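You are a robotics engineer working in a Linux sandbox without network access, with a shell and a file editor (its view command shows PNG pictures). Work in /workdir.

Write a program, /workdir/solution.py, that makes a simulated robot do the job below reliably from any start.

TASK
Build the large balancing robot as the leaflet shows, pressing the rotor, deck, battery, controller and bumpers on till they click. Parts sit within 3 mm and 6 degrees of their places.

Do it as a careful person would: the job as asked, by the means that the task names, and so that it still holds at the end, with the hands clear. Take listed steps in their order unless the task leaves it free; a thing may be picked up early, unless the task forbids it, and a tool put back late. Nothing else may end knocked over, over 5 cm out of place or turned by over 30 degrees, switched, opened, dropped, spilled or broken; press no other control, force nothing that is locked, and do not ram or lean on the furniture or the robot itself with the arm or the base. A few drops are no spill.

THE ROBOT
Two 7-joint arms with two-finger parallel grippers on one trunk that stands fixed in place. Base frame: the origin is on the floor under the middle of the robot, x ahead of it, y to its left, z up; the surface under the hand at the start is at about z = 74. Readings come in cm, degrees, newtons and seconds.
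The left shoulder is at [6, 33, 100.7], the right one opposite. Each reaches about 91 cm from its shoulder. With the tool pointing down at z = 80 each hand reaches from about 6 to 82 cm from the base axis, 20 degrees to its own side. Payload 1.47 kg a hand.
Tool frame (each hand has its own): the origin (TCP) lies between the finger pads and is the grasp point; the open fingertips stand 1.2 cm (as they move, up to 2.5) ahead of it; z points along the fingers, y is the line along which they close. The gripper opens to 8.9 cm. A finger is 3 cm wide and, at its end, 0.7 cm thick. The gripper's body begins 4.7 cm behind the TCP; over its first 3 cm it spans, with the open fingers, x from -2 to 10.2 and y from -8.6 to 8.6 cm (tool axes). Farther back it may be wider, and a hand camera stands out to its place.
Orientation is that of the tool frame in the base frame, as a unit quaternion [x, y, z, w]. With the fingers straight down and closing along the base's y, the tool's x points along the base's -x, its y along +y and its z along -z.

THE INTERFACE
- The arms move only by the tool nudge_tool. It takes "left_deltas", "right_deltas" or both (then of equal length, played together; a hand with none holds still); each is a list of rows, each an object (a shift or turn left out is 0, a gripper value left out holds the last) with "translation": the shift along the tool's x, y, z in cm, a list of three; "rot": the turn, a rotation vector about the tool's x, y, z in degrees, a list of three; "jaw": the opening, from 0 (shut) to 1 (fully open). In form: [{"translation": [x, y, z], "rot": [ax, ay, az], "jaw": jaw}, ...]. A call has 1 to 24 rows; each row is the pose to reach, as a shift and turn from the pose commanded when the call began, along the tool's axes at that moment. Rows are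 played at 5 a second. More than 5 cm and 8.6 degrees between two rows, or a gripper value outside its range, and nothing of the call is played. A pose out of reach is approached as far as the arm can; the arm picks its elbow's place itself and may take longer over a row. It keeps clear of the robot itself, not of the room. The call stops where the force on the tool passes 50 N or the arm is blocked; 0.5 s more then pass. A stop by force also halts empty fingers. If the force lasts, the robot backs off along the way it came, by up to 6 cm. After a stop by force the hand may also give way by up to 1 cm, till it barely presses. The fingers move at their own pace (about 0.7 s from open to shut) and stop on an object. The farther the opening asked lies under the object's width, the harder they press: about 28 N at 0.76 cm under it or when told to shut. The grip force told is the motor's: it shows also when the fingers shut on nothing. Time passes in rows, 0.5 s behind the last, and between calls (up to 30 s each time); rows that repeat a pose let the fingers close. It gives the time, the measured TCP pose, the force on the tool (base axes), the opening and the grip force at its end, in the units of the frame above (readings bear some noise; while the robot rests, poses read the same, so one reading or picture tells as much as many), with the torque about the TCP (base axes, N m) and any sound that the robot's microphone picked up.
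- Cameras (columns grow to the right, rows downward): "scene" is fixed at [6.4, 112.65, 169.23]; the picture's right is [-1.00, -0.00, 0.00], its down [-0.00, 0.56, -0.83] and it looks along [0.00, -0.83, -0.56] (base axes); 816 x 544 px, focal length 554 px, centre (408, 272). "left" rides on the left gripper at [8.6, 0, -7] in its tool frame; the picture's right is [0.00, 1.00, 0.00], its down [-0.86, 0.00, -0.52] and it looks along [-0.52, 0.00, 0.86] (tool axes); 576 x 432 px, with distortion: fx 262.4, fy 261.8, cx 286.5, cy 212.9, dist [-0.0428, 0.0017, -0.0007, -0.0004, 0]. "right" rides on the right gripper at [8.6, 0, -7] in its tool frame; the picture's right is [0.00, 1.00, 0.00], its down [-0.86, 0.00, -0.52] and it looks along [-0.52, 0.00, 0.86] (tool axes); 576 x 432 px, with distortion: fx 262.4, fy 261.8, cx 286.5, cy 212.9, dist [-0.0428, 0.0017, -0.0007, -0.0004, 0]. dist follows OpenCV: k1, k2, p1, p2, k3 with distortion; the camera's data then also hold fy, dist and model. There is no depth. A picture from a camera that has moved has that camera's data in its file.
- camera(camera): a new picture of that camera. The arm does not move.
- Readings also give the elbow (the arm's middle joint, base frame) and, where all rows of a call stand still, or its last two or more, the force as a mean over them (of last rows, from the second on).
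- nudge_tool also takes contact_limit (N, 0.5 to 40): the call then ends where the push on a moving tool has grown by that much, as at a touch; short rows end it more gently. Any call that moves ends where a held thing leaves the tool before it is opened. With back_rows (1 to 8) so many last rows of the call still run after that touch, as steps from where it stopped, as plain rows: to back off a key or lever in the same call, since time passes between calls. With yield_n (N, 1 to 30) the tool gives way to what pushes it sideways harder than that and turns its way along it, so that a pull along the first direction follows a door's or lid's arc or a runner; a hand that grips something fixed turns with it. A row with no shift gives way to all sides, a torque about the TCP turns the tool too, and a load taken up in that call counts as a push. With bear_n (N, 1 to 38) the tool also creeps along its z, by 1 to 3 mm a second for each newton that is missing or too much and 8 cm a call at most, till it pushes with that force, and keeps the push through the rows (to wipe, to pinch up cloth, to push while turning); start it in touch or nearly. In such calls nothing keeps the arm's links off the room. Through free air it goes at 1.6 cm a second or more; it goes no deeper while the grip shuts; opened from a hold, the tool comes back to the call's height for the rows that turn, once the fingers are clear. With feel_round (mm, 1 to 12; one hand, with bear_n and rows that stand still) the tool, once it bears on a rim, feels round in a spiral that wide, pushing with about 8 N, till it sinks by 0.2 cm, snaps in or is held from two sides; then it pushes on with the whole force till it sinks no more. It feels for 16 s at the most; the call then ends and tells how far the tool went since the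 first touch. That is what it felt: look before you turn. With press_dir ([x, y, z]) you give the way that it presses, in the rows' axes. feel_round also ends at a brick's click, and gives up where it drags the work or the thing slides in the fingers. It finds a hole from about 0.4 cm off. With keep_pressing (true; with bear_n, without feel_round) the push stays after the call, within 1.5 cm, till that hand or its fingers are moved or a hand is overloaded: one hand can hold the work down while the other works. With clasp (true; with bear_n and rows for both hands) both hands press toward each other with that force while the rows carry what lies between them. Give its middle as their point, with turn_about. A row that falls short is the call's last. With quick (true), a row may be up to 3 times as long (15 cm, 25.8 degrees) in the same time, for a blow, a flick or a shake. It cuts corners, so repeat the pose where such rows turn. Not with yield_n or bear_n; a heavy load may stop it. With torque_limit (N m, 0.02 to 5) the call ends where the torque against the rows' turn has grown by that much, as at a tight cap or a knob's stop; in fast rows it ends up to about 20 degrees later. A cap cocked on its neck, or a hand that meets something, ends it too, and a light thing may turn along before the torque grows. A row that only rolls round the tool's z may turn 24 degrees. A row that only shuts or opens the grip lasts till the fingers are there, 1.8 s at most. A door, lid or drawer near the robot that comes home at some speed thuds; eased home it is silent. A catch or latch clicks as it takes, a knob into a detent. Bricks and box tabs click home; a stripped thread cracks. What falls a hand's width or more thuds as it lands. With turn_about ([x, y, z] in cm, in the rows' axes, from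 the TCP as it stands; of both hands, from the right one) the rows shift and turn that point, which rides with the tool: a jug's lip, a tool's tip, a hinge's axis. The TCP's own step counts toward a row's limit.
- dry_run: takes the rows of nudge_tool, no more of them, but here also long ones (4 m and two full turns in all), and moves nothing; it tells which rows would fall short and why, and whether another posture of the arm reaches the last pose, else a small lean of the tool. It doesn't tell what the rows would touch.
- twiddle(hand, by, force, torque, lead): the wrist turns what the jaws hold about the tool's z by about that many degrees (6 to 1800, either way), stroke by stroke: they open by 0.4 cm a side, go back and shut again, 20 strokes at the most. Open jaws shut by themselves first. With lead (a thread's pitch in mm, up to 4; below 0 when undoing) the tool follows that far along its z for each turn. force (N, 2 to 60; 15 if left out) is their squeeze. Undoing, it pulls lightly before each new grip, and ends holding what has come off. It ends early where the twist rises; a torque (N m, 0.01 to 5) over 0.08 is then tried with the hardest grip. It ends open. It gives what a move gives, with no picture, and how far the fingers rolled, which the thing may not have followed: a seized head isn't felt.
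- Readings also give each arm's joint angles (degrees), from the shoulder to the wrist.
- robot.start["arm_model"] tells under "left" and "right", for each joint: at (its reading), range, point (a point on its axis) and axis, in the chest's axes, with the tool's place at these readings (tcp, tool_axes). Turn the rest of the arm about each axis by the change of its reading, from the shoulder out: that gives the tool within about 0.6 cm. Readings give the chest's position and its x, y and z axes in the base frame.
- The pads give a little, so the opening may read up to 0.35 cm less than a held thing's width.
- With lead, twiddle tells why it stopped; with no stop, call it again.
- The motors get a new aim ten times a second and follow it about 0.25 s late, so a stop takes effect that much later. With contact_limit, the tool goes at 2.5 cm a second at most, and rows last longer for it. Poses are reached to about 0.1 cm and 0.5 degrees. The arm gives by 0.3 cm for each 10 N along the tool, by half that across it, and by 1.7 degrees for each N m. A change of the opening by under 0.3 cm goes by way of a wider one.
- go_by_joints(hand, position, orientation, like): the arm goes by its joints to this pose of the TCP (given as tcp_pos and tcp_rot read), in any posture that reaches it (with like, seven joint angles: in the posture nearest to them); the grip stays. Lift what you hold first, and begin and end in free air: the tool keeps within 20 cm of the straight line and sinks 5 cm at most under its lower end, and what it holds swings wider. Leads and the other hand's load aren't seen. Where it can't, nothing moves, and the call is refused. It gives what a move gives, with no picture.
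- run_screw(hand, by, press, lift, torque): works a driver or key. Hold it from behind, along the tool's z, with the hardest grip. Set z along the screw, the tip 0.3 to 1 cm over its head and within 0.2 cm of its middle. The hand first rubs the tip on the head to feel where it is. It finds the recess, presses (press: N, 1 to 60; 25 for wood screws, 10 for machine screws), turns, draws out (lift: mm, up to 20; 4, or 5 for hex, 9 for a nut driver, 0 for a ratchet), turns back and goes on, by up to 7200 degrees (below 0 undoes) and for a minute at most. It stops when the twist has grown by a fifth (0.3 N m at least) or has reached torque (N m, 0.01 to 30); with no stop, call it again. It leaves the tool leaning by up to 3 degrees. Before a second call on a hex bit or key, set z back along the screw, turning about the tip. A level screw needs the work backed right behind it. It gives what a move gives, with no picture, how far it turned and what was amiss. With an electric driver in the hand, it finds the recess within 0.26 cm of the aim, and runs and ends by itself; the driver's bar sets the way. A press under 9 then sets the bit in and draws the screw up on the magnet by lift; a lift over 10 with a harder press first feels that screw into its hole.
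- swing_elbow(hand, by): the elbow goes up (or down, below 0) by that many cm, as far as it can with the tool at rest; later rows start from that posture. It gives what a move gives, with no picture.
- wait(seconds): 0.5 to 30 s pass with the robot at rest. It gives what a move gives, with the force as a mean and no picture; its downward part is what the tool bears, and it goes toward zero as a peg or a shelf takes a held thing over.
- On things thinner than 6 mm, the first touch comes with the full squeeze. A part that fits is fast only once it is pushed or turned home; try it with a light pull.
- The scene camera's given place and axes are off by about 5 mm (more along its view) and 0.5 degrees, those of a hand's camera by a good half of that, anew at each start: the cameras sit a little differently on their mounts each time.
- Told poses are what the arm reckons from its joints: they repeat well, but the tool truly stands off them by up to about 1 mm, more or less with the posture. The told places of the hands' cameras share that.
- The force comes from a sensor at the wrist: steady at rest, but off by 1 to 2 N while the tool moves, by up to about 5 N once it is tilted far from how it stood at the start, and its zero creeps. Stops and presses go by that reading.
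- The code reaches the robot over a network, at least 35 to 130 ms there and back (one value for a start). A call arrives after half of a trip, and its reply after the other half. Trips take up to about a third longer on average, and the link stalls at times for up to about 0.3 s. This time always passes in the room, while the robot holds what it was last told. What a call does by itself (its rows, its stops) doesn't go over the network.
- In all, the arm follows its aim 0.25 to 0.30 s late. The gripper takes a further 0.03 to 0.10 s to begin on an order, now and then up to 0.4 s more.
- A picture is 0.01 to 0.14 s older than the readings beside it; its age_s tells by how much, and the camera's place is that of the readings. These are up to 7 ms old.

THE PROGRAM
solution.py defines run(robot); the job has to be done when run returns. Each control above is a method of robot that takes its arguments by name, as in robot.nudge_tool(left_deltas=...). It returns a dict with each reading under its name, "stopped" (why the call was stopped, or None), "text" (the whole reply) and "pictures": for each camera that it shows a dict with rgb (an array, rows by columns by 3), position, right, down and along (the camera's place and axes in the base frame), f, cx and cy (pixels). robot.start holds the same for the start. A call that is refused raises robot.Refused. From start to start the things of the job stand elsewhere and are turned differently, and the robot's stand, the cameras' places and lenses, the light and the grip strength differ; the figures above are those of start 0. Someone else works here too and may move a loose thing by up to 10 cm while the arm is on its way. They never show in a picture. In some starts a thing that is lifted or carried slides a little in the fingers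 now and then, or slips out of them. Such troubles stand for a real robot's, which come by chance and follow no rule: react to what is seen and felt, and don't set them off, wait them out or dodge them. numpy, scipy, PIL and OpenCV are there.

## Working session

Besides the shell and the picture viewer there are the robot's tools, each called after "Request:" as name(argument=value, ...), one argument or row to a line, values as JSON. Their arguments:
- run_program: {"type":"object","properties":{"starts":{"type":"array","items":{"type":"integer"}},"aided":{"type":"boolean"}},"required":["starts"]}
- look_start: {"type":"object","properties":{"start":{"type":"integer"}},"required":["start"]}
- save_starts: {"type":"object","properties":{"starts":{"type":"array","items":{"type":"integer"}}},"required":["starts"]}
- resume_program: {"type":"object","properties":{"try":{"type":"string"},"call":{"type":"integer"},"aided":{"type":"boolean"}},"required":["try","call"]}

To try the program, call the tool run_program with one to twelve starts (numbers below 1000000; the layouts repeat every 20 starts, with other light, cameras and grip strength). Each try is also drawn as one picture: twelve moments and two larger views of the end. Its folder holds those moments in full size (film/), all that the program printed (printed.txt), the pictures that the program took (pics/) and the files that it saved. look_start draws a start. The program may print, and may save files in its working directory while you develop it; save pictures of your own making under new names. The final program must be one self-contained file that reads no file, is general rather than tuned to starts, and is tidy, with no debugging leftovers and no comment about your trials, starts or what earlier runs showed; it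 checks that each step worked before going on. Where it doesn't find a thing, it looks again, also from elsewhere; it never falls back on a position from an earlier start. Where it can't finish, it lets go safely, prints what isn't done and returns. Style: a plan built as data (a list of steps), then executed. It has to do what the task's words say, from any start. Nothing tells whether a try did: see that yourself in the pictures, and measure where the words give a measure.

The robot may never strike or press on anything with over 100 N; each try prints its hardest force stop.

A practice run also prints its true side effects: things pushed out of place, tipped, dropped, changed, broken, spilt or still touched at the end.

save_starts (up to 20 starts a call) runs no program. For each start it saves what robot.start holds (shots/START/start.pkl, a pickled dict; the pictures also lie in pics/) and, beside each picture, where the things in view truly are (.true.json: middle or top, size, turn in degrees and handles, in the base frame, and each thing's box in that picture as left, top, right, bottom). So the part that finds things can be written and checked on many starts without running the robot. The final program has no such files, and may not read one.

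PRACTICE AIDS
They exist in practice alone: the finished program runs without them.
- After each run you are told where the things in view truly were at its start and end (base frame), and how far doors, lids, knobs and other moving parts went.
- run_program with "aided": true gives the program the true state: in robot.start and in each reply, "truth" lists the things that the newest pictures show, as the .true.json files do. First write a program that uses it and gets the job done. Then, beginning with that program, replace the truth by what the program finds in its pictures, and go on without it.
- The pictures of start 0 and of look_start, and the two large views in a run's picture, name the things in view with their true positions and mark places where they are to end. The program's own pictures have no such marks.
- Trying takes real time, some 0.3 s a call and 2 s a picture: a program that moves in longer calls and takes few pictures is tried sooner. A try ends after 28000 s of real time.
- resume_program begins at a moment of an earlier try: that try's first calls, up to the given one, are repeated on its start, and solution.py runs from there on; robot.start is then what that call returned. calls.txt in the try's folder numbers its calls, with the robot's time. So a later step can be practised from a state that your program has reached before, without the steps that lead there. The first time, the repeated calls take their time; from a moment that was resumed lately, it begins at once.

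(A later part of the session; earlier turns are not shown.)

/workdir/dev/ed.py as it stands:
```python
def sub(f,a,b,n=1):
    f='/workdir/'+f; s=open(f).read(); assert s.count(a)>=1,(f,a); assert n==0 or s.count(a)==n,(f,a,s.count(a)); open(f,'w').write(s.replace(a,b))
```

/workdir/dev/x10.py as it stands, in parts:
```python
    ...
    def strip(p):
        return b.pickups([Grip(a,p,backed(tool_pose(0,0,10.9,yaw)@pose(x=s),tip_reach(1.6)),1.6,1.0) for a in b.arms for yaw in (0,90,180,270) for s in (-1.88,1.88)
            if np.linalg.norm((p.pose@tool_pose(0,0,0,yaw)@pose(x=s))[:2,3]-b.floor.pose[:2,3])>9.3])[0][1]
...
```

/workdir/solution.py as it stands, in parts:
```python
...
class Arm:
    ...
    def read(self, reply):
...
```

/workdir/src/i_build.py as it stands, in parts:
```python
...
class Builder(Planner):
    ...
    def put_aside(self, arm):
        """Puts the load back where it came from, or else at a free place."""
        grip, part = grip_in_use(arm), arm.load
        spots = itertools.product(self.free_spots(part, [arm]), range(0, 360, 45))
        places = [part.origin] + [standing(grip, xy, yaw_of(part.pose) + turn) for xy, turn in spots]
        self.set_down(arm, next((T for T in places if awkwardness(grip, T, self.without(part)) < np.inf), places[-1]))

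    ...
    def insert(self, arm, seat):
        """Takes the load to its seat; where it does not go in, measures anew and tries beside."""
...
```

```bash
cd /workdir; python - <<'E'
import sys; sys.path.insert(0,'dev')
from ed import sub
sub('src/i_build.py','< np.inf), places[-1]))','< np.inf), places[0]))')
E
cat src/[a-z]_*.py > solution.py; python - <<'E'
import ast,re,builtins,collections
src=open('/workdir/solution.py').read(); t=ast.parse(src)
print('lines',src.count('\n'),'long',[i+1 for i,l in enumerate(src.split('\n')) if len(l)>120],'trail',[i+1 for i,l in enumerate(src.split('\n')) if l!=l.rstrip()])
words=collections.Counter(re.findall(r'[A-Za-z_]\w*',src))
defs=[n.name for n in ast.walk(t) if isinstance(n,(ast.FunctionDef,ast.ClassDef))]
defs+=[x.id for n in t.body if isinstance(n,ast.Assign) for g in n.targets for x in ast.walk(g) if isinstance(x,ast.Name)]
defs+=[a.asname or a.name for n in t.body if isinstance(n,(ast.Import,ast.ImportFrom)) for a in n.names]
print('unused',[d for d in defs if words[d]<2 and not d.startswith('__')])
for f in ast.walk(t):
    if isinstance(f,ast.FunctionDef):
        st={x.id for x in ast.walk(f) if isinstance(x,ast.Name) and isinstance(x.ctx,ast.Store)}|{a.arg for a in f.args.args}
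        ld={x.id for x in ast.walk(f) if isinstance(x,ast.Name) and isinstance(x.ctx,ast.Load)}
        u=st-ld-{'_','self'}
        if u: print(f.name,u)
alln={x.id for x in ast.walk(t) if isinstance(x,ast.Name) and isinstance(x.ctx,ast.Store)}|set(defs)|{a.arg for x in ast.walk(t) if isinstance(x,ast.arguments) for a in x.args+x.kwonlyargs+[y for y in (x.vararg,x.kwarg) if y]}|{h.name for h in ast.walk(t) if isinstance(h,ast.ExceptHandler)}
print('undefined',{x.id for x in ast.walk(t) if isinstance(x,ast.Name)}-alln-set(dir(builtins)))
print(re.findall(r'(?i)\b(?:open\(|pickle|truth|trial run|debug|start \d+|earlier)',src))
print([l.strip() for l in src.split('\n') if 'print(' in l])
E
python -c "import solution"; grep -n "^# ---" -B3 solution.py | awk -F'[-:]' '{print}' | head -60 | cut -c1-100
```

```text
lines 2053 long [] trail []
unused ['run']
undefined set()
[]
['def footprint(points):', 'return footprint(GRID[np.isin(labels, large)])', 'there, swept = footprint(plate + shift), footprint(np.r_[plate, plate + shift])', "print(f'Setback: {setback}.')", "print('A post may not stand square on its rod.')", "print('The balancing robot is built.')", 'print(f\'Stopped: {trouble}. Not fitted: {", ".join(step.kind for step in steps)}.\')']
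21-EPS = 1e-9
22-
23-
24:# ---------------------------------------------------------------- poses
--
80-    return sorted((option for option in options if option[0] < np.inf), key=lambda option: option
81-
82-
83:# ---------------------------------------------------------------- solids
--
230-    return depth, colour
231-
232-
233:# ---------------------------------------------------------------- the parts
--
357-                   Solid([(0, 3.4), (1.6, 3.4), (5.2, 5.6), (5.2, 30), (0, 30)], -1.5, 1.5, 'uns
358-    return Shape(solids, 0.6)
359-
360:# ---------------------------------------------------------------- pictures and model fitting
--
574-
575-
576-
577:# ---------------------------------------------------------------- finding things on the table
--
687-                for i, j in peaks]
688-
689-
690:# ---------------------------------------------------------------- finding a part that fell
--
822-        return ranked(self.refined(T, (3, 2, 2)) for _, T, _, _ in fits[:4])[0][1:]
823-
824-
825:# ---------------------------------------------------------------- the arms
--
1049-            self.play([about(point, twist(0.7 * off)) @ self.aim])
1050-
1051-
1052:# ---------------------------------------------------------------- the plan
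--
1136-    return [about((0, 0, SHAPES[kind].middle[2]), pose(pitch=angle)) for angle in range(0, 360,
1137-
1138-
1139:# ---------------------------------------------------------------- keeping track of the table
--
1341-        raise Unfinished(f'the {thing.kind} is not to be found again')
1342-
1343-
1344:# ---------------------------------------------------------------- choosing hand and grip
--
1654-        return [T for _, T in ranked(options)]
1655-
1656-
1657:# ---------------------------------------------------------------- building
```

```bash
cd /workdir; python - <<'E'
import glob
fs=sorted(glob.glob('src/[a-z]_*.py'))
for k,f in enumerate(fs):
    s=open(f).read().strip('\n')+'\n'
    open(f,'w').write(s if k==0 else '\n\n'+s)
E
cat src/[a-z]_*.py > solution.py; python -c "import solution"; grep -c '' solution.py; python - <<'E'
s=open('/workdir/solution.py').read(); print('\n\n\n\n' in s)
E
cp solution.py final_0525.py
```

```text
2053
False
```

Request:
run_program(
  starts=[302,304,305,306,307,309,314,317,313,311,301,300],
  aided=false,
)

```text
start 302: the program ran to its end; ended at 921 s after 456 calls; force stops 0; side effects: none; picture: runs/034_start302/film.png
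truly, at the start (base frame, cm): cube floor plate middle [34.5, 5.2, 81.5], turned 132.0 degrees; slotted post middle [36.9, 22.2, 81.4], turned -93.0 degrees; slotted post middle [41.4, 21.9, 81.4], turned -93.0 degrees; slotted post middle [46.0, 21.7, 81.4], turned -93.0 degrees; slotted post middle [50.6, 21.4, 81.4], turned -93.0 degrees; plain face middle [39.2, 33.8, 81.2], turned -79.0 degrees; plain face middle [44.7, 34.8, 81.2], turned -79.0 degrees; blue drive face middle [49.5, 35.7, 81.2], turned -79.0 degrees; blue drive face middle [55.0, 36.8, 81.2], turned -79.0 degrees; cube top plate middle [48.3, -18.7, 74.9], turned -85.0 degrees; brass rotor middle [29.7, -11.4, 74.7], turned 2.0 degrees; orange deck middle [53.1, 9.1, 74.8], turned 110.0 degrees; black battery middle [68.1, -34.4, 77.2], turned 154.0 degrees; green controller middle [37.4, -30.7, 75.0], turned -80.0 degrees; round bumper middle [49.4, -33.2, 74.7], turned -6.0 degrees; round bumper middle [42.8, -38.9, 74.7], turned -53.0 degrees
truly, at the end (base frame, cm): cube floor plate middle [34.3, 5.0, 81.5], turned 131.0 degrees; slotted post middle [25.1, 5.6, 81.6], turned -47.0 degrees; slotted post middle [33.7, -4.2, 81.6], turned -138.0 degrees; slotted post middle [34.8, 14.2, 81.6], turned -138.0 degrees; slotted post middle [43.4, 4.5, 81.6], turned -138.0 degrees; plain face middle [39.1, 9.3, 81.6], turned -49.0 degrees; plain face middle [38.6, 0.2, 81.6], turned 42.0 degrees; blue drive face middle [30.0, 1.1, 81.6], turned 131.0 degrees; blue drive face middle [30.4, 9.4, 81.6], turned 41.0 degrees; cube top plate middle [34.3, 5.0, 88.6], turned -48.0 degrees; brass rotor middle [34.3, 5.0, 77.4], turned 65.0 degrees; orange deck middle [34.2, 5.0, 79.6], turned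 131.0 degrees; black battery middle [32.8, 3.7, 82.5], turned -49.0 degrees; green controller middle [35.7, 6.3, 80.4], turned 131.0 degrees; round bumper middle [25.1, 5.6, 88.9], turned 58.0 degrees; round bumper middle [34.8, 14.2, 88.9], turned 0.0 degrees
Setback: the rotor is not where it was.
The balancing robot is built.

start 304: the program ran to its end; ended at 1114 s after 549 calls; force stops 0; side effects: none; picture: runs/034_start304/film.png
truly, at the start (base frame, cm): cube floor plate middle [51.6, 11.1, 81.5], turned -6.0 degrees; slotted post middle [41.3, 28.3, 81.4], turned -101.0 degrees; slotted post middle [45.8, 27.4, 81.4], turned -101.0 degrees; slotted post middle [50.3, 26.5, 81.4], turned -101.0 degrees; slotted post middle [54.9, 25.6, 81.4], turned -101.0 degrees; plain face middle [44.6, 47.0, 81.2], turned -115.0 degrees; plain face middle [49.7, 44.6, 81.2], turned -115.0 degrees; blue drive face middle [54.1, 42.6, 81.2], turned -115.0 degrees; blue drive face middle [59.2, 40.2, 81.2], turned -115.0 degrees; cube top plate middle [50.2, -13.9, 74.9], turned 85.0 degrees; brass rotor middle [57.7, -34.8, 74.7], turned 17.0 degrees; orange deck middle [35.1, -2.5, 74.8], turned 134.0 degrees; black battery middle [65.0, -14.8, 77.2], turned -59.0 degrees; green controller middle [44.5, -28.0, 75.0], turned -91.0 degrees; round bumper middle [77.9, -18.6, 74.7], turned -130.0 degrees; round bumper middle [68.4, -22.2, 74.7], turned -94.0 degrees
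truly, at the end (base frame, cm): cube floor plate middle [51.5, 11.1, 81.5], turned -6.0 degrees; slotted post middle [57.3, 3.9, 81.6], turned 174.0 degrees; slotted post middle [44.4, 5.3, 81.6], turned -98.0 degrees; slotted post middle [45.7, 18.2, 81.6], turned -97.0 degrees; slotted post middle [58.7, 16.9, 81.6], turned -96.0 degrees; plain face middle [50.9, 4.6, 81.6], turned 174.0 degrees; plain face middle [45.1, 11.7, 81.6], turned 84.0 degrees; blue drive face middle [52.2, 16.8, 81.6], turned -6.0 degrees; blue drive face middle [57.3, 10.4, 81.6], turned -96.0 degrees; cube top plate middle [51.5, 11.1, 88.6], turned 84.0 degrees; brass rotor middle [51.5, 11.1, 77.4], turned 107.0 degrees; orange deck middle [51.5, 11.1, 79.6], turned -6.0 degrees; black battery middle [51.7, 13.0, 82.5], turned -6.0 degrees; green controller middle [51.3, 9.2, 80.4], turned -6.0 degrees; round bumper middle [58.6, 16.8, 88.9], turned 91.0 degrees; round bumper middle [45.7, 18.2, 88.9], turned -72.0 degrees
Setback: the controller is not where it was.
Setback: the bumper left the fingers.
Setback: the bumper left the fingers.
The balancing robot is built.

start 305: the program ran to its end; ended at 848 s after 429 calls; force stops 0; side effects: none; picture: runs/034_start305/film.png
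truly, at the start (base frame, cm): cube floor plate middle [46.5, 6.4, 81.5], turned -78.0 degrees; slotted post middle [32.1, 22.3, 81.4], turned -94.0 degrees; slotted post middle [36.7, 22.0, 81.4], turned -94.0 degrees; slotted post middle [41.3, 21.7, 81.4], turned -94.0 degrees; slotted post middle [45.9, 21.4, 81.4], turned -94.0 degrees; plain face middle [40.3, 33.6, 81.2], turned -68.0 degrees; plain face middle [45.5, 35.7, 81.2], turned -68.0 degrees; blue drive face middle [50.0, 37.5, 81.2], turned -68.0 degrees; blue drive face middle [55.2, 39.5, 81.2], turned -68.0 degrees; cube top plate middle [46.4, -20.6, 74.9], turned 169.0 degrees; brass rotor middle [32.1, -8.4, 74.7], turned -83.0 degrees; orange deck middle [33.5, -43.0, 74.8], turned 110.0 degrees; black battery middle [32.2, 9.5, 77.2], turned 54.0 degrees; green controller middle [58.9, -25.3, 75.0], turned -21.0 degrees; round bumper middle [27.4, -25.0, 74.7], turned -128.0 degrees; round bumper middle [67.0, -39.0, 74.7], turned 175.0 degrees
truly, at the end (base frame, cm): cube floor plate middle [46.6, 6.4, 81.5], turned -78.0 degrees; slotted post middle [54.3, 1.5, 81.6], turned -169.0 degrees; slotted post middle [51.6, 14.1, 81.6], turned -166.0 degrees; slotted post middle [38.9, 11.4, 81.6], turned -167.0 degrees; slotted post middle [41.7, -1.3, 81.6], turned -168.0 degrees; plain face middle [40.3, 5.0, 81.6], turned -78.0 degrees; plain face middle [45.2, 12.7, 81.6], turned 12.0 degrees; blue drive face middle [52.3, 7.6, 81.6], turned -78.0 degrees; blue drive face middle [47.9, 0.8, 81.6], turned -168.0 degrees; cube top plate middle [46.6, 6.4, 88.6], turned -167.0 degrees; brass rotor middle [46.6, 6.4, 77.4], turned -77.0 degrees; orange deck middle [46.6, 6.4, 79.6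], turned -78.0 degrees; black battery middle [48.6, 6.8, 82.5], turned 102.0 degrees; green controller middle [44.7, 6.0, 80.4], turned -78.0 degrees; round bumper middle [38.9, 11.4, 88.9], turned -103.0 degrees; round bumper middle [41.6, -1.3, 88.9], turned -141.0 degrees
The balancing robot is built.

start 306: the program ran to its end; ended at 821 s after 416 calls; force stops 0; side effects: none; picture: runs/034_start306/film.png
truly, at the start (base frame, cm): cube floor plate middle [46.5, 13.9, 81.5], turned 93.0 degrees; slotted post middle [28.1, 26.7, 81.4], turned -82.0 degrees; slotted post middle [32.7, 27.3, 81.4], turned -82.0 degrees; slotted post middle [37.3, 28.0, 81.4], turned -82.0 degrees; slotted post middle [41.8, 28.6, 81.4], turned -82.0 degrees; plain face middle [30.8, 41.8, 81.2], turned -97.0 degrees; plain face middle [36.3, 41.1, 81.2], turned -97.0 degrees; blue drive face middle [41.1, 40.5, 81.2], turned -97.0 degrees; blue drive face middle [46.7, 39.9, 81.2], turned -97.0 degrees; cube top plate middle [47.0, -16.0, 74.9], turned 71.0 degrees; brass rotor middle [30.0, -11.5, 74.7], turned 143.0 degrees; orange deck middle [39.4, -35.5, 74.8], turned -75.0 degrees; black battery middle [34.3, 14.2, 77.2], turned 8.0 degrees; green controller middle [62.1, -20.7, 75.0], turned -89.0 degrees; round bumper middle [60.5, -26.7, 74.7], turned 4.0 degrees; round bumper middle [32.3, 5.7, 74.7], turned 29.0 degrees
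truly, at the end (base frame, cm): cube floor plate middle [46.4, 13.9, 81.5], turned 92.0 degrees; slotted post middle [52.6, 20.7, 81.6], turned -88.0 degrees; slotted post middle [39.6, 20.1, 81.6], turned -178.0 degrees; slotted post middle [53.2, 7.6, 81.6], turned -178.0 degrees; slotted post middle [40.2, 7.1, 81.6], turned -177.0 degrees; plain face middle [53.0, 14.2, 81.6], turned 93.0 degrees; plain face middle [46.7, 7.4, 81.6], turned -177.0 degrees; blue drive face middle [40.6, 13.5, 81.6], turned 93.0 degrees; blue drive face middle [46.2, 19.7, 81.6], turned 3.0 degrees; cube top plate middle [46.4, 13.9, 88.6], turned 93.0 degrees; brass rotor middle [46.4, 13.8, 77.4], turned -163.0 degrees; orange deck middle [46.4, 13.9, 79.6], turned 93.0 degrees; black battery middle [44.4, 13.8, 82.5], turned -88.0 degrees; round bumper middle [53.2, 7.6, 88.9], turned 28.0 degrees; round bumper middle [52.6, 20.6, 88.9], turned 133.0 degrees; round bumper middle [40.2, 7.1, 88.9], turned -13.0 degrees
The balancing robot is built.

start 307: the program ran to its end; ended at 937 s after 458 calls; force stops 0; side effects: none; picture: runs/034_start307/film.png
truly, at the start (base frame, cm): cube floor plate middle [48.6, 11.7, 81.5], turned -35.0 degrees; slotted post middle [28.5, 30.8, 81.4], turned -98.0 degrees; slotted post middle [33.1, 30.1, 81.4], turned -98.0 degrees; slotted post middle [37.6, 29.4, 81.4], turned -98.0 degrees; slotted post middle [42.2, 28.8, 81.4], turned -98.0 degrees; plain face middle [37.5, 41.7, 81.2], turned -90.0 degrees; plain face middle [43.1, 41.7, 81.2], turned -90.0 degrees; blue drive face middle [48.0, 41.7, 81.2], turned -90.0 degrees; blue drive face middle [53.6, 41.7, 81.2], turned -90.0 degrees;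 cube top plate middle [48.7, -13.0, 74.9], turned -77.0 degrees; brass rotor middle [31.0, -10.3, 74.7], turned -147.0 degrees; orange deck middle [31.4, 3.7, 74.8], turned -166.0 degrees; black battery middle [46.5, -29.1, 77.2], turned 126.0 degrees; green controller middle [29.8, -29.6, 75.0], turned -84.0 degrees; round bumper middle [40.3, -25.7, 74.7], turned 7.0 degrees; round bumper middle [67.7, -34.1, 74.7], turned -166.0 degrees
truly, at the end (base frame, cm): cube floor plate middle [48.6, 11.7, 81.5], turned -36.0 degrees; slotted post middle [57.7, 13.2, 81.6], turned -125.0 degrees; slotted post middle [39.6, 10.2, 81.6], turned -126.0 degrees; slotted post middle [50.1, 2.6, 81.6], turned -124.0 degrees; plain face middle [44.9, 6.4, 81.6], turned 144.0 degrees; plain face middle [43.3, 15.5, 81.6], turned -126.0 degrees; blue drive face middle [52.0, 16.4, 81.6], turned -36.0 degrees; blue drive face middle [53.3, 8.3, 81.6], turned -126.0 degrees; cube top plate middle [48.6, 11.7, 88.6], turned -36.0 degrees; brass rotor middle [48.6, 11.7, 77.4], turned -148.0 degrees; orange deck middle [48.6, 11.7, 79.6], turned -36.0 degrees; black battery middle [49.7, 13.3, 82.5], turned 144.0 degrees; green controller middle [47.5, 10.2, 80.4], turned -36.0 degrees; round bumper middle [50.1, 2.6, 88.9], turned -2.0 degrees; round bumper middle [47.1, 20.8, 88.9], turned -106.0 degrees; round bumper middle [39.5, 10.2, 88.9], turned 84.0 degrees
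Setback: the bumper is not where it was.
The balancing robot is built.

start 309: the program ran to its end; ended at 1177 s after 531 calls; force stops 0; side effects: none; picture: runs/034_start309/film.png
truly, at the start (base frame, cm): cube floor plate middle [42.3, 1.0, 81.5], turned 128.0 degrees; slotted post middle [34.5, 17.6, 81.4], turned -93.0 degrees; slotted post middle [39.1, 17.4, 81.4], turned -93.0 degrees; slotted post middle [43.7, 17.1, 81.4], turned -93.0 degrees; slotted post middle [48.3, 16.9, 81.4], turned -93.0 degrees; plain face middle [39.2, 36.8, 81.2], turned -119.0 degrees; plain face middle [44.1, 34.0, 81.2], turned -119.0 degrees; blue drive face middle [48.3, 31.7, 81.2], turned -119.0 degrees; blue drive face middle [53.2, 29.0, 81.2], turned -119.0 degrees; cube top plate middle [48.0, -21.5, 74.9], turned -87.0 degrees; brass rotor middle [32.8, -19.4, 74.7], turned 138.0 degrees; orange deck middle [59.5, -51.8, 74.8], turned 153.0 degrees; black battery middle [46.3, -36.6, 77.2], turned -41.0 degrees; green controller middle [32.0, -35.4, 75.0], turned 97.0 degrees; round bumper middle [26.7, -47.3, 74.7], turned -104.0 degrees; round bumper middle [44.6, -42.6, 74.7], turned -19.0 degrees
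truly, at the end (base frame, cm): cube floor plate middle [42.3, 1.0, 81.5], turned 129.0 degrees; slotted post middle [33.2, 1.9, 81.6], turned -143.0 degrees; slotted post middle [51.4, -0.1, 81.6], turned -142.0 degrees; slotted post middle [43.3, 10.1, 81.6], turned -51.0 degrees; slotted post middle [41.3, -8.2, 81.6], turned -142.0 degrees; plain face middle [47.4, 5.0, 81.6], turned 129.0 degrees; plain face middle [46.3, -4.2, 81.6], turned -141.0 degrees; blue drive face middle [37.8, -2.8, 81.6], turned 129.0 degrees; blue drive face middle [38.7, 5.5, 81.6], turned 39.0 degrees; cube top plate middle [42.3, 0.9, 88.6], turned -51.0 degrees; brass rotor middle [42.2, 1.0, 77.4], turned 166.0 degrees; orange deck middle [42.2, 0.9, 79.6], turned 129.0 degrees; black battery middle [40.7, -0.3, 82.5], turned 129.0 degrees; green controller middle [43.7, 2.2, 80.4], turned 128.0 degrees; round bumper middle [51.4, -0.1, 88.9], turned -30.0 degrees; round bumper middle [41.3, -8.2, 88.9], turned 34.0 degrees
Setback: the top left the fingers.
Setback: the bumper left the fingers.
The balancing robot is built.

start 314: the program ran to its end; ended at 915 s after 474 calls; force stops 0; side effects: none; picture: runs/034_start314/film.png
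truly, at the start (base frame, cm): cube floor plate middle [43.1, 16.7, 81.5], turned -94.0 degrees; slotted post middle [42.1, 29.1, 81.4], turned -84.0 degrees; slotted post middle [46.7, 29.6, 81.4], turned -84.0 degrees; slotted post middle [51.3, 30.1, 81.4], turned -84.0 degrees; slotted post middle [55.8, 30.6, 81.4], turned -84.0 degrees; plain face middle [28.4, 46.4, 81.2], turned -95.0 degrees; plain face middle [34.0, 45.8, 81.2], turned -95.0 degrees; blue drive face middle [38.8, 45.4, 81.2], turned -95.0 degrees; blue drive face middle [44.4, 44.9, 81.2], turned -95.0 degrees; cube top plate middle [48.6, -2.6, 74.9], turned -69.0 degrees; brass rotor middle [31.7, -1.1, 74.7], turned -13.0 degrees; orange deck middle [30.6, -13.5, 74.8], turned -38.0 degrees; black battery middle [30.5, -25.5, 77.2], turned -34.0 degrees; green controller middle [42.3, -26.1, 75.0], turned 96.0 degrees; round bumper middle [62.9, -21.0, 74.7], turned -178.0 degrees; round bumper middle [53.1, -22.1, 74.7], turned -5.0 degrees
truly, at the end (base frame, cm): cube floor plate middle [43.1, 16.7, 81.5], turned -94.0 degrees; slotted post middle [49.1, 9.8, 81.6], turned 175.0 degrees; slotted post middle [50.1, 22.7, 81.6], turned -92.0 degrees; slotted post middle [36.1, 10.7, 81.6], turned 176.0 degrees; plain face middle [36.6, 17.1, 81.6], turned 86.0 degrees; plain face middle [43.6, 23.2, 81.6], turned 176.0 degrees; blue drive face middle [48.9, 16.3, 81.6], turned -94.0 degrees; blue drive face middle [42.7, 10.9, 81.6], turned 176.0 degrees; cube top plate middle [43.1, 16.7, 88.6], turned -4.0 degrees; brass rotor middle [43.1, 16.8, 77.4], turned 70.0 degrees; orange deck middle [43.1, 16.7, 79.6], turned -94.0 degrees; black battery middle [45.1, 16.6, 82.5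], turned 86.0 degrees; green controller middle [41.2, 16.9, 80.4], turned -94.0 degrees; round bumper middle [50.0, 22.7, 88.9], turned 135.0 degrees; round bumper middle [37.1, 23.7, 88.9], turned 47.0 degrees; round bumper middle [36.1, 10.7, 88.9], turned 172.0 degrees
The balancing robot is built.

start 317: the program ran to its end; ended at 823 s after 413 calls; force stops 0; side effects: none; picture: runs/034_start317/film.png
truly, at the start (base frame, cm): cube floor plate middle [43.4, 4.4, 81.5], turned -27.0 degrees; slotted post middle [34.5, 27.1, 81.4], turned -104.0 degrees; slotted post middle [38.9, 26.0, 81.4], turned -104.0 degrees; slotted post middle [43.4, 24.9, 81.4], turned -104.0 degrees; slotted post middle [47.9, 23.8, 81.4], turned -104.0 degrees; plain face middle [29.3, 38.9, 81.2], turned -92.0 degrees; plain face middle [34.9, 38.7, 81.2], turned -92.0 degrees; blue drive face middle [39.7, 38.5, 81.2], turned -92.0 degrees; blue drive face middle [45.3, 38.3, 81.2], turned -92.0 degrees; cube top plate middle [52.5, -17.2, 74.9], turned -95.0 degrees; brass rotor middle [35.2, -14.3, 74.7], turned 109.0 degrees; orange deck middle [42.3, -41.3, 74.8], turned 15.0 degrees; black battery middle [37.2, -23.4, 77.2], turned -69.0 degrees; green controller middle [39.3, -32.0, 75.0], turned 132.0 degrees; round bumper middle [26.8, -8.9, 74.7], turned -68.0 degrees; round bumper middle [55.3, -33.3, 74.7], turned -87.0 degrees
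truly, at the end (base frame, cm): cube floor plate middle [43.4, 4.4, 81.5], turned -27.0 degrees; slotted post middle [34.7, 1.5, 81.6], turned 154.0 degrees; slotted post middle [46.4, -4.3, 81.6], turned -117.0 degrees; slotted post middle [40.6, 13.1, 81.6], turned -116.0 degrees; slotted post middle [52.2, 7.3, 81.6], turned -116.0 degrees; plain face middle [40.6, -1.4, 81.6], turned 153.0 degrees; plain face middle [37.7, 7.3, 81.6], turned 63.0 degrees; blue drive face middle [46.0, 9.6, 81.6], turned -26.0 degrees; blue drive face middle [48.7, 1.8, 81.6], turned -117.0 degrees; cube top plate middle [43.5, 4.4, 88.6], turned -117.0 degrees; brass rotor middle [43.4, 4.4, 77.4], turned 72.0 degrees; orange deck middle [43.5, 4.4, 79.6], turned -27.0 degrees; black battery middle [44.3, 6.2, 82.5], turned -27.0 degrees; green controller middle [42.6, 2.7, 80.4], turned -27.0 degrees; round bumper middle [40.5, 13.1, 88.9], turned -109.0 degrees; round bumper middle [52.2, 7.3, 88.9], turned -67.0 degrees
The balancing robot is built.

start 313: the program ran to its end; ended at 1177 s after 564 calls; force stops 0; side effects: none; picture: runs/034_start313/film.png
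truly, at the start (base frame, cm): cube floor plate middle [45.3, 2.2, 81.5], turned 180.0 degrees; slotted post middle [31.5, 16.5, 81.4], turned -97.0 degrees; slotted post middle [36.1, 15.9, 81.4], turned -97.0 degrees; slotted post middle [40.6, 15.3, 81.4], turned -97.0 degrees; slotted post middle [45.2, 14.7, 81.4], turned -97.0 degrees; plain face middle [32.4, 28.8, 81.2], turned -88.0 degrees; blue drive face middle [37.3, 28.9, 81.2], turned -88.0 degrees; blue drive face middle [42.9, 29.1, 81.2], turned -88.0 degrees; cube top plate middle [44.9, -23.8, 74.9], turned -25.0 degrees; brass rotor middle [26.3, -21.1, 74.7], turned -85.0 degrees; orange deck middle [28.2, -32.5, 74.8], turned 105.0 degrees; black battery middle [51.8, -45.2, 77.2], turned 98.0 degrees; green controller middle [27.8, -1.2, 75.0], turned -149.0 degrees; round bumper middle [39.8, -11.3, 74.7], turned 94.0 degrees; round bumper middle [37.5, -43.4, 74.7], turned 89.0 degrees; round bumper middle [25.4, -45.2, 74.7], turned 74.0 degrees
truly, at the end (base frame, cm): cube floor plate middle [45.3, 2.2, 81.5], turned 180.0 degrees; slotted post middle [38.8, 8.8, 81.6], turned -89.0 degrees; slotted post middle [38.8, -4.2, 81.6], turned -91.0 degrees; slotted post middle [51.8, -4.3, 81.6], turned -3.0 degrees; plain face middle [45.3, 8.7, 81.6], turned 0.0 degrees; plain face middle [51.9, 2.2, 81.6], turned -90.0 degrees; blue drive face middle [45.4, -3.6, 81.6], turned 180.0 degrees; blue drive face middle [39.5, 2.2, 81.6], turned 90.0 degrees; cube top plate middle [45.3, 2.3, 88.6], turned 0.0 degrees; brass rotor middle [45.3, 2.2, 77.4], turned 177.0 degrees; orange deck middle [45.3, 2.2, 79.6], turned 180.0 degrees; black battery middle [45.3, 0.2, 82.5], turned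 180.0 degrees; green controller middle [45.3, 4.1, 80.4], turned 180.0 degrees; round bumper middle [51.8, 8.7, 88.9], turned 172.0 degrees; round bumper middle [38.8, -4.2, 88.9], turned 142.0 degrees; round bumper middle [38.8, 8.8, 88.9], turned -73.0 degrees
Setback: the deck left the fingers.
Setback: the deck left the fingers.
Setback: the bumper is not where it was.
Setback: the left arm did not get where it was sent.
The balancing robot is built.

start 311: the program ran to its end; ended at 965 s after 482 calls; force stops 0; side effects: none; picture: runs/034_start311/film.png
truly, at the start (base frame, cm): cube floor plate middle [47.5, 0.8, 81.5], turned -162.0 degrees; slotted post middle [39.4, 15.9, 81.4], turned -93.0 degrees; slotted post middle [44.0, 15.7, 81.4], turned -93.0 degrees; slotted post middle [48.6, 15.4, 81.4], turned -93.0 degrees; slotted post middle [53.1, 15.2, 81.4], turned -93.0 degrees; plain face middle [35.0, 35.8, 81.2], turned -120.0 degrees; plain face middle [39.8, 33.0, 81.2], turned -120.0 degrees; blue drive face middle [44.0, 30.6, 81.2], turned -120.0 degrees; blue drive face middle [48.8, 27.8, 81.2], turned -120.0 degrees; cube top plate middle [59.7, -41.7, 74.9], turned -69.0 degrees; brass rotor middle [27.7, 0.6, 74.7], turned -2.0 degrees; orange deck middle [25.2, -15.5, 74.8], turned 115.0 degrees; black battery middle [43.0, -21.0, 77.2], turned 171.0 degrees; green controller middle [29.1, -39.4, 75.0], turned 134.0 degrees; round bumper middle [34.7, -2.1, 74.7], turned 82.0 degrees; round bumper middle [30.8, -33.9, 74.7], turned 80.0 degrees
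truly, at the end (base frame, cm): cube floor plate middle [47.5, 0.8, 81.5], turned -162.0 degrees; slotted post middle [39.3, 4.9, 81.6], turned -74.0 degrees; slotted post middle [43.4, -7.4, 81.6], turned -72.0 degrees; slotted post middle [51.7, 8.9, 81.6], turned -162.0 degrees; slotted post middle [55.7, -3.4, 81.6], turned 18.0 degrees; plain face middle [45.5, 6.9, 81.6], turned -162.0 degrees; plain face middle [53.7, 2.8, 81.6], turned 108.0 degrees; blue drive face middle [49.4, -4.8, 81.6], turned -162.0 degrees; blue drive face middle [42.0, -1.1, 81.6], turned 108.0 degrees; cube top plate middle [47.5, 0.8, 88.6], turned 18.0 degrees; brass rotor middle [47.5, 0.7, 77.4], turned -50.0 degrees; orange deck middle [47.5, 0.7, 79.6], turned -162.0 degrees; black battery middle [48.1, -1.1, 82.5], turned -162.0 degrees; green controller middle [46.9, 2.6, 80.4], turned -162.0 degrees; round bumper middle [39.3, 4.9, 88.9], turned 165.0 degrees; round bumper middle [43.3, -7.4, 88.9], turned 136.0 degrees
The balancing robot is built.

start 301: the program ran to its end; ended at 1112 s after 536 calls; force stops 0; side effects: none; picture: runs/034_start301/film.png
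truly, at the start (base frame, cm): cube floor plate middle [61.4, 19.5, 81.5], turned 23.0 degrees; slotted post middle [37.9, 37.9, 81.4], turned -89.0 degrees; slotted post middle [42.5, 38.1, 81.4], turned -89.0 degrees; slotted post middle [47.1, 38.2, 81.4], turned -89.0 degrees; slotted post middle [51.7, 38.3, 81.4], turned -89.0 degrees; plain face middle [49.4, 49.9, 81.2], turned -55.0 degrees; plain face middle [54.0, 53.1, 81.2], turned -55.0 degrees; blue drive face middle [57.9, 55.8, 81.2], turned -55.0 degrees; blue drive face middle [62.5, 59.0, 81.2], turned -55.0 degrees; cube top plate middle [59.4, -1.8, 74.9], turned -107.0 degrees; brass rotor middle [42.9, 28.7, 74.7], turned -13.0 degrees; orange deck middle [57.7, -28.8, 74.8], turned -154.0 degrees; black battery middle [41.7, -12.8, 77.2], turned -106.0 degrees; green controller middle [46.3, -20.4, 75.0], turned -160.0 degrees; round bumper middle [74.2, -9.5, 74.7], turned 124.0 degrees; round bumper middle [72.3, -2.7, 74.7], turned 40.0 degrees
truly, at the end (base frame, cm): cube floor plate middle [57.4, 19.3, 81.5], turned 23.0 degrees; slotted post middle [66.0, 15.8, 81.6], turned -67.0 degrees; slotted post middle [54.0, 10.7, 81.6], turned -67.0 degrees; slotted post middle [60.9, 27.8, 81.6], turned -68.0 degrees; plain face middle [51.5, 16.7, 81.6], turned -67.0 degrees; plain face middle [60.1, 13.3, 81.6], turned 23.0 degrees; blue drive face middle [55.2, 24.7, 81.6], turned 23.0 degrees; blue drive face middle [62.9, 21.5, 81.6], turned -67.0 degrees; cube top plate middle [57.5, 19.3, 88.6], turned -67.0 degrees; brass rotor middle [57.5, 19.3, 77.4], turned 16.0 degrees; orange deck middle [57.4, 19.3, 79.6], turned 23.0 degrees; black battery middle [56.7, 21.1, 82.5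], turned 22.0 degrees; round bumper middle [66.0, 15.8, 88.9], turned -23.0 degrees; round bumper middle [60.9, 27.8, 88.9], turned -131.0 degrees; round bumper middle [54.0, 10.8, 88.9], turned 46.0 degrees; post holder middle [44.8, 38.1, 76.2], turned -89.0 degrees
The balancing robot is built.

start 300: the program ran to its end; ended at 1244 s after 547 calls; force stops 1, the hardest at 50 N; side effects: none; picture: runs/034_start300/film.png
truly, at the start (base frame, cm): cube floor plate middle [53.2, 5.8, 81.5], turned -97.0 degrees; slotted post middle [43.0, 18.3, 81.4], turned -90.0 degrees; slotted post middle [47.6, 18.3, 81.4], turned -90.0 degrees; slotted post middle [52.2, 18.3, 81.4], turned -90.0 degrees; slotted post middle [56.8, 18.3, 81.4], turned -90.0 degrees; plain face middle [39.2, 33.2, 81.2], turned -65.0 degrees; plain face middle [44.2, 35.6, 81.2], turned -65.0 degrees; blue drive face middle [48.6, 37.6, 81.2], turned -65.0 degrees; blue drive face middle [53.7, 39.9, 81.2], turned -65.0 degrees; cube top plate middle [51.8, -17.3, 74.9], turned -178.0 degrees; brass rotor middle [35.2, -8.0, 74.7], turned 114.0 degrees; orange deck middle [30.6, -22.0, 74.8], turned -85.0 degrees; black battery middle [52.5, -41.7, 77.2], turned -174.0 degrees; green controller middle [34.7, -30.5, 75.0], turned -156.0 degrees; round bumper middle [42.4, -29.0, 74.7], turned 125.0 degrees; round bumper middle [67.6, -30.2, 74.7], turned 163.0 degrees
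truly, at the end (base frame, cm): cube floor plate middle [58.0, -3.4, 81.5], turned -123.0 degrees; slotted post middle [43.0, 18.2, 81.4], turned -90.0 degrees; slotted post middle [59.9, -12.3, 81.6], turned -33.0 degrees; slotted post middle [56.2, 5.7, 81.6], turned -123.0 degrees; slotted post middle [49.0, -5.2, 81.6], turned 57.0 degrees; plain face middle [39.2, 33.2, 81.2], turned -65.0 degrees; plain face middle [44.2, 35.6, 81.2], turned -65.0 degrees; blue drive face middle [48.6, 37.6, 81.2], turned -65.0 degrees; blue drive face middle [53.7, 39.9, 81.2], turned -65.0 degrees; cube top plate middle [51.4, -17.6, 74.9], turned -176.0 degrees; brass rotor middle [58.1, -3.4, 77.4], turned 2.0 degrees; orange deck middle [58.1, -3.4, 79.6], turned -123.0 degrees; black battery middle [59.7, -4.5, 82.5], turned -123.0 degrees; green controller middle [56.4, -2.3, 80.4], turned -123.0 degrees; round bumper middle [42.4, -29.0, 74.7], turned 125.0 degrees; round bumper middle [39.5, -16.7, 74.7], turned -67.0 degrees
Setback: the deck left the fingers.
Setback: the post left the fingers.
Setback: the fingers landed on something at the post.
Setback: the fingers landed on something at the post.
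Setback: the fingers landed on something at the post.
Setback: no hand can bring a post to its seat.
Setback: no hand can bring a post to its seat.
Setback: no hand can bring a post to its seat.
Setback: no hand can bring a post to its seat.
Setback: no hand can bring a post to its seat.
Setback: no hand can bring a post to its seat.
Setback: no hand can bring a post to its seat.
Setback: no hand can bring a post to its seat.
Setback: no hand can bring a post to its seat.
Setback: no hand can bring a post to its seat.
Setback: no hand can bring a post to its seat.
Setback: no hand can bring a post to its seat.
Stopped: a post could not be fitted in many tries. Not fitted: post, drive face, drive face, plain face, plain face, top, bumper, bumper, bumper, bumper.
```

```bash
cd /workdir; cmp solution.py final_0525.py && echo same; ls runs/034_start300 runs/034_start300/film; cat runs/034_start300/printed.txt; wc -l runs/034_start300/calls.txt; wc -l src/*.py
```

```text
same
runs/034_start300:
calls.txt
film
film.png
pics
printed.txt
solution.py

runs/034_start300/film:
00_0s.png
01_40s.png
02_105s.png
03_132s.png
04_187s.png
05_279s.png
06_383s.png
07_549s.png
08_759s.png
09_908s.png
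10_1089s.png
11_1244s.png
Setback: the deck left the fingers.
Setback: the post left the fingers.
Setback: the fingers landed on something at the post.
Setback: the fingers landed on something at the post.
Setback: the fingers landed on something at the post.
Setback: no hand can bring a post to its seat.
Setback: no hand can bring a post to its seat.
Setback: no hand can bring a post to its seat.
Setback: no hand can bring a post to its seat.
Setback: no hand can bring a post to its seat.
Setback: no hand can bring a post to its seat.
Setback: no hand can bring a post to its seat.
Setback: no hand can bring a post to its seat.
Setback: no hand can bring a post to its seat.
Setback: no hand can bring a post to its seat.
Setback: no hand can bring a post to its seat.
Setback: no hand can bring a post to its seat.
Stopped: a post could not be fitted in many tries. Not fitted: post, drive face, drive face, plain face, plain face, top, bumper, bumper, bumper, bumper.
547 runs/034_start300/calls.txt
   230 src/a_geom.py
   128 src/b_models.py
   216 src/c_vision.py
   113 src/d_find.py
   135 src/d_stray.py
   227 src/e_arm.py
    87 src/f_plan.py
   205 src/g_bench.py
   313 src/h_choose.py
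   384 src/i_build.py
    15 src/z_main.py
  2053 total
```

View /workdir/runs/034_start300/film.png

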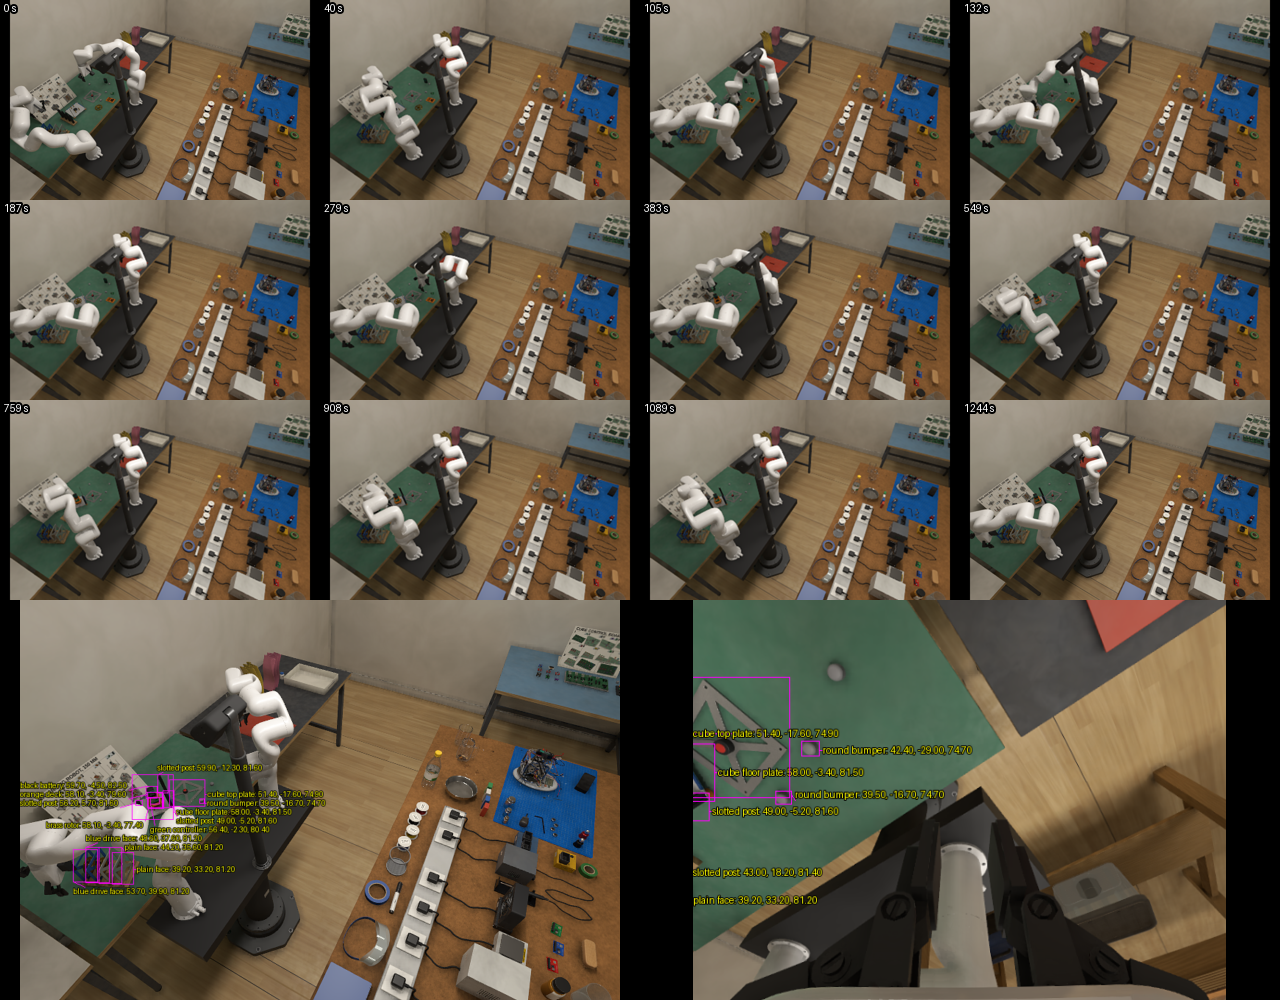

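```bash
cd /workdir; sed -n 1,12p runs/034_start300/calls.txt | cut -c1-250; echo ...; grep -n -i -E "stop|force|refus" runs/034_start300/calls.txt | cut -c1-260 | tail -40; ls runs/034_start300/pics | wc -l
```

```text
1 3.7 s go_by_joints
2 5.8 s go_by_joints
3 5.9 s camera
4 8.4 s go_by_joints
5 8.5 s camera
6 11.1 s go_by_joints
7 11.1 s camera
8 13.7 s go_by_joints
9 13.7 s camera
10 17.1 s go_by_joints
11 20.5 s go_by_joints
12 20.6 s camera
...
376
```

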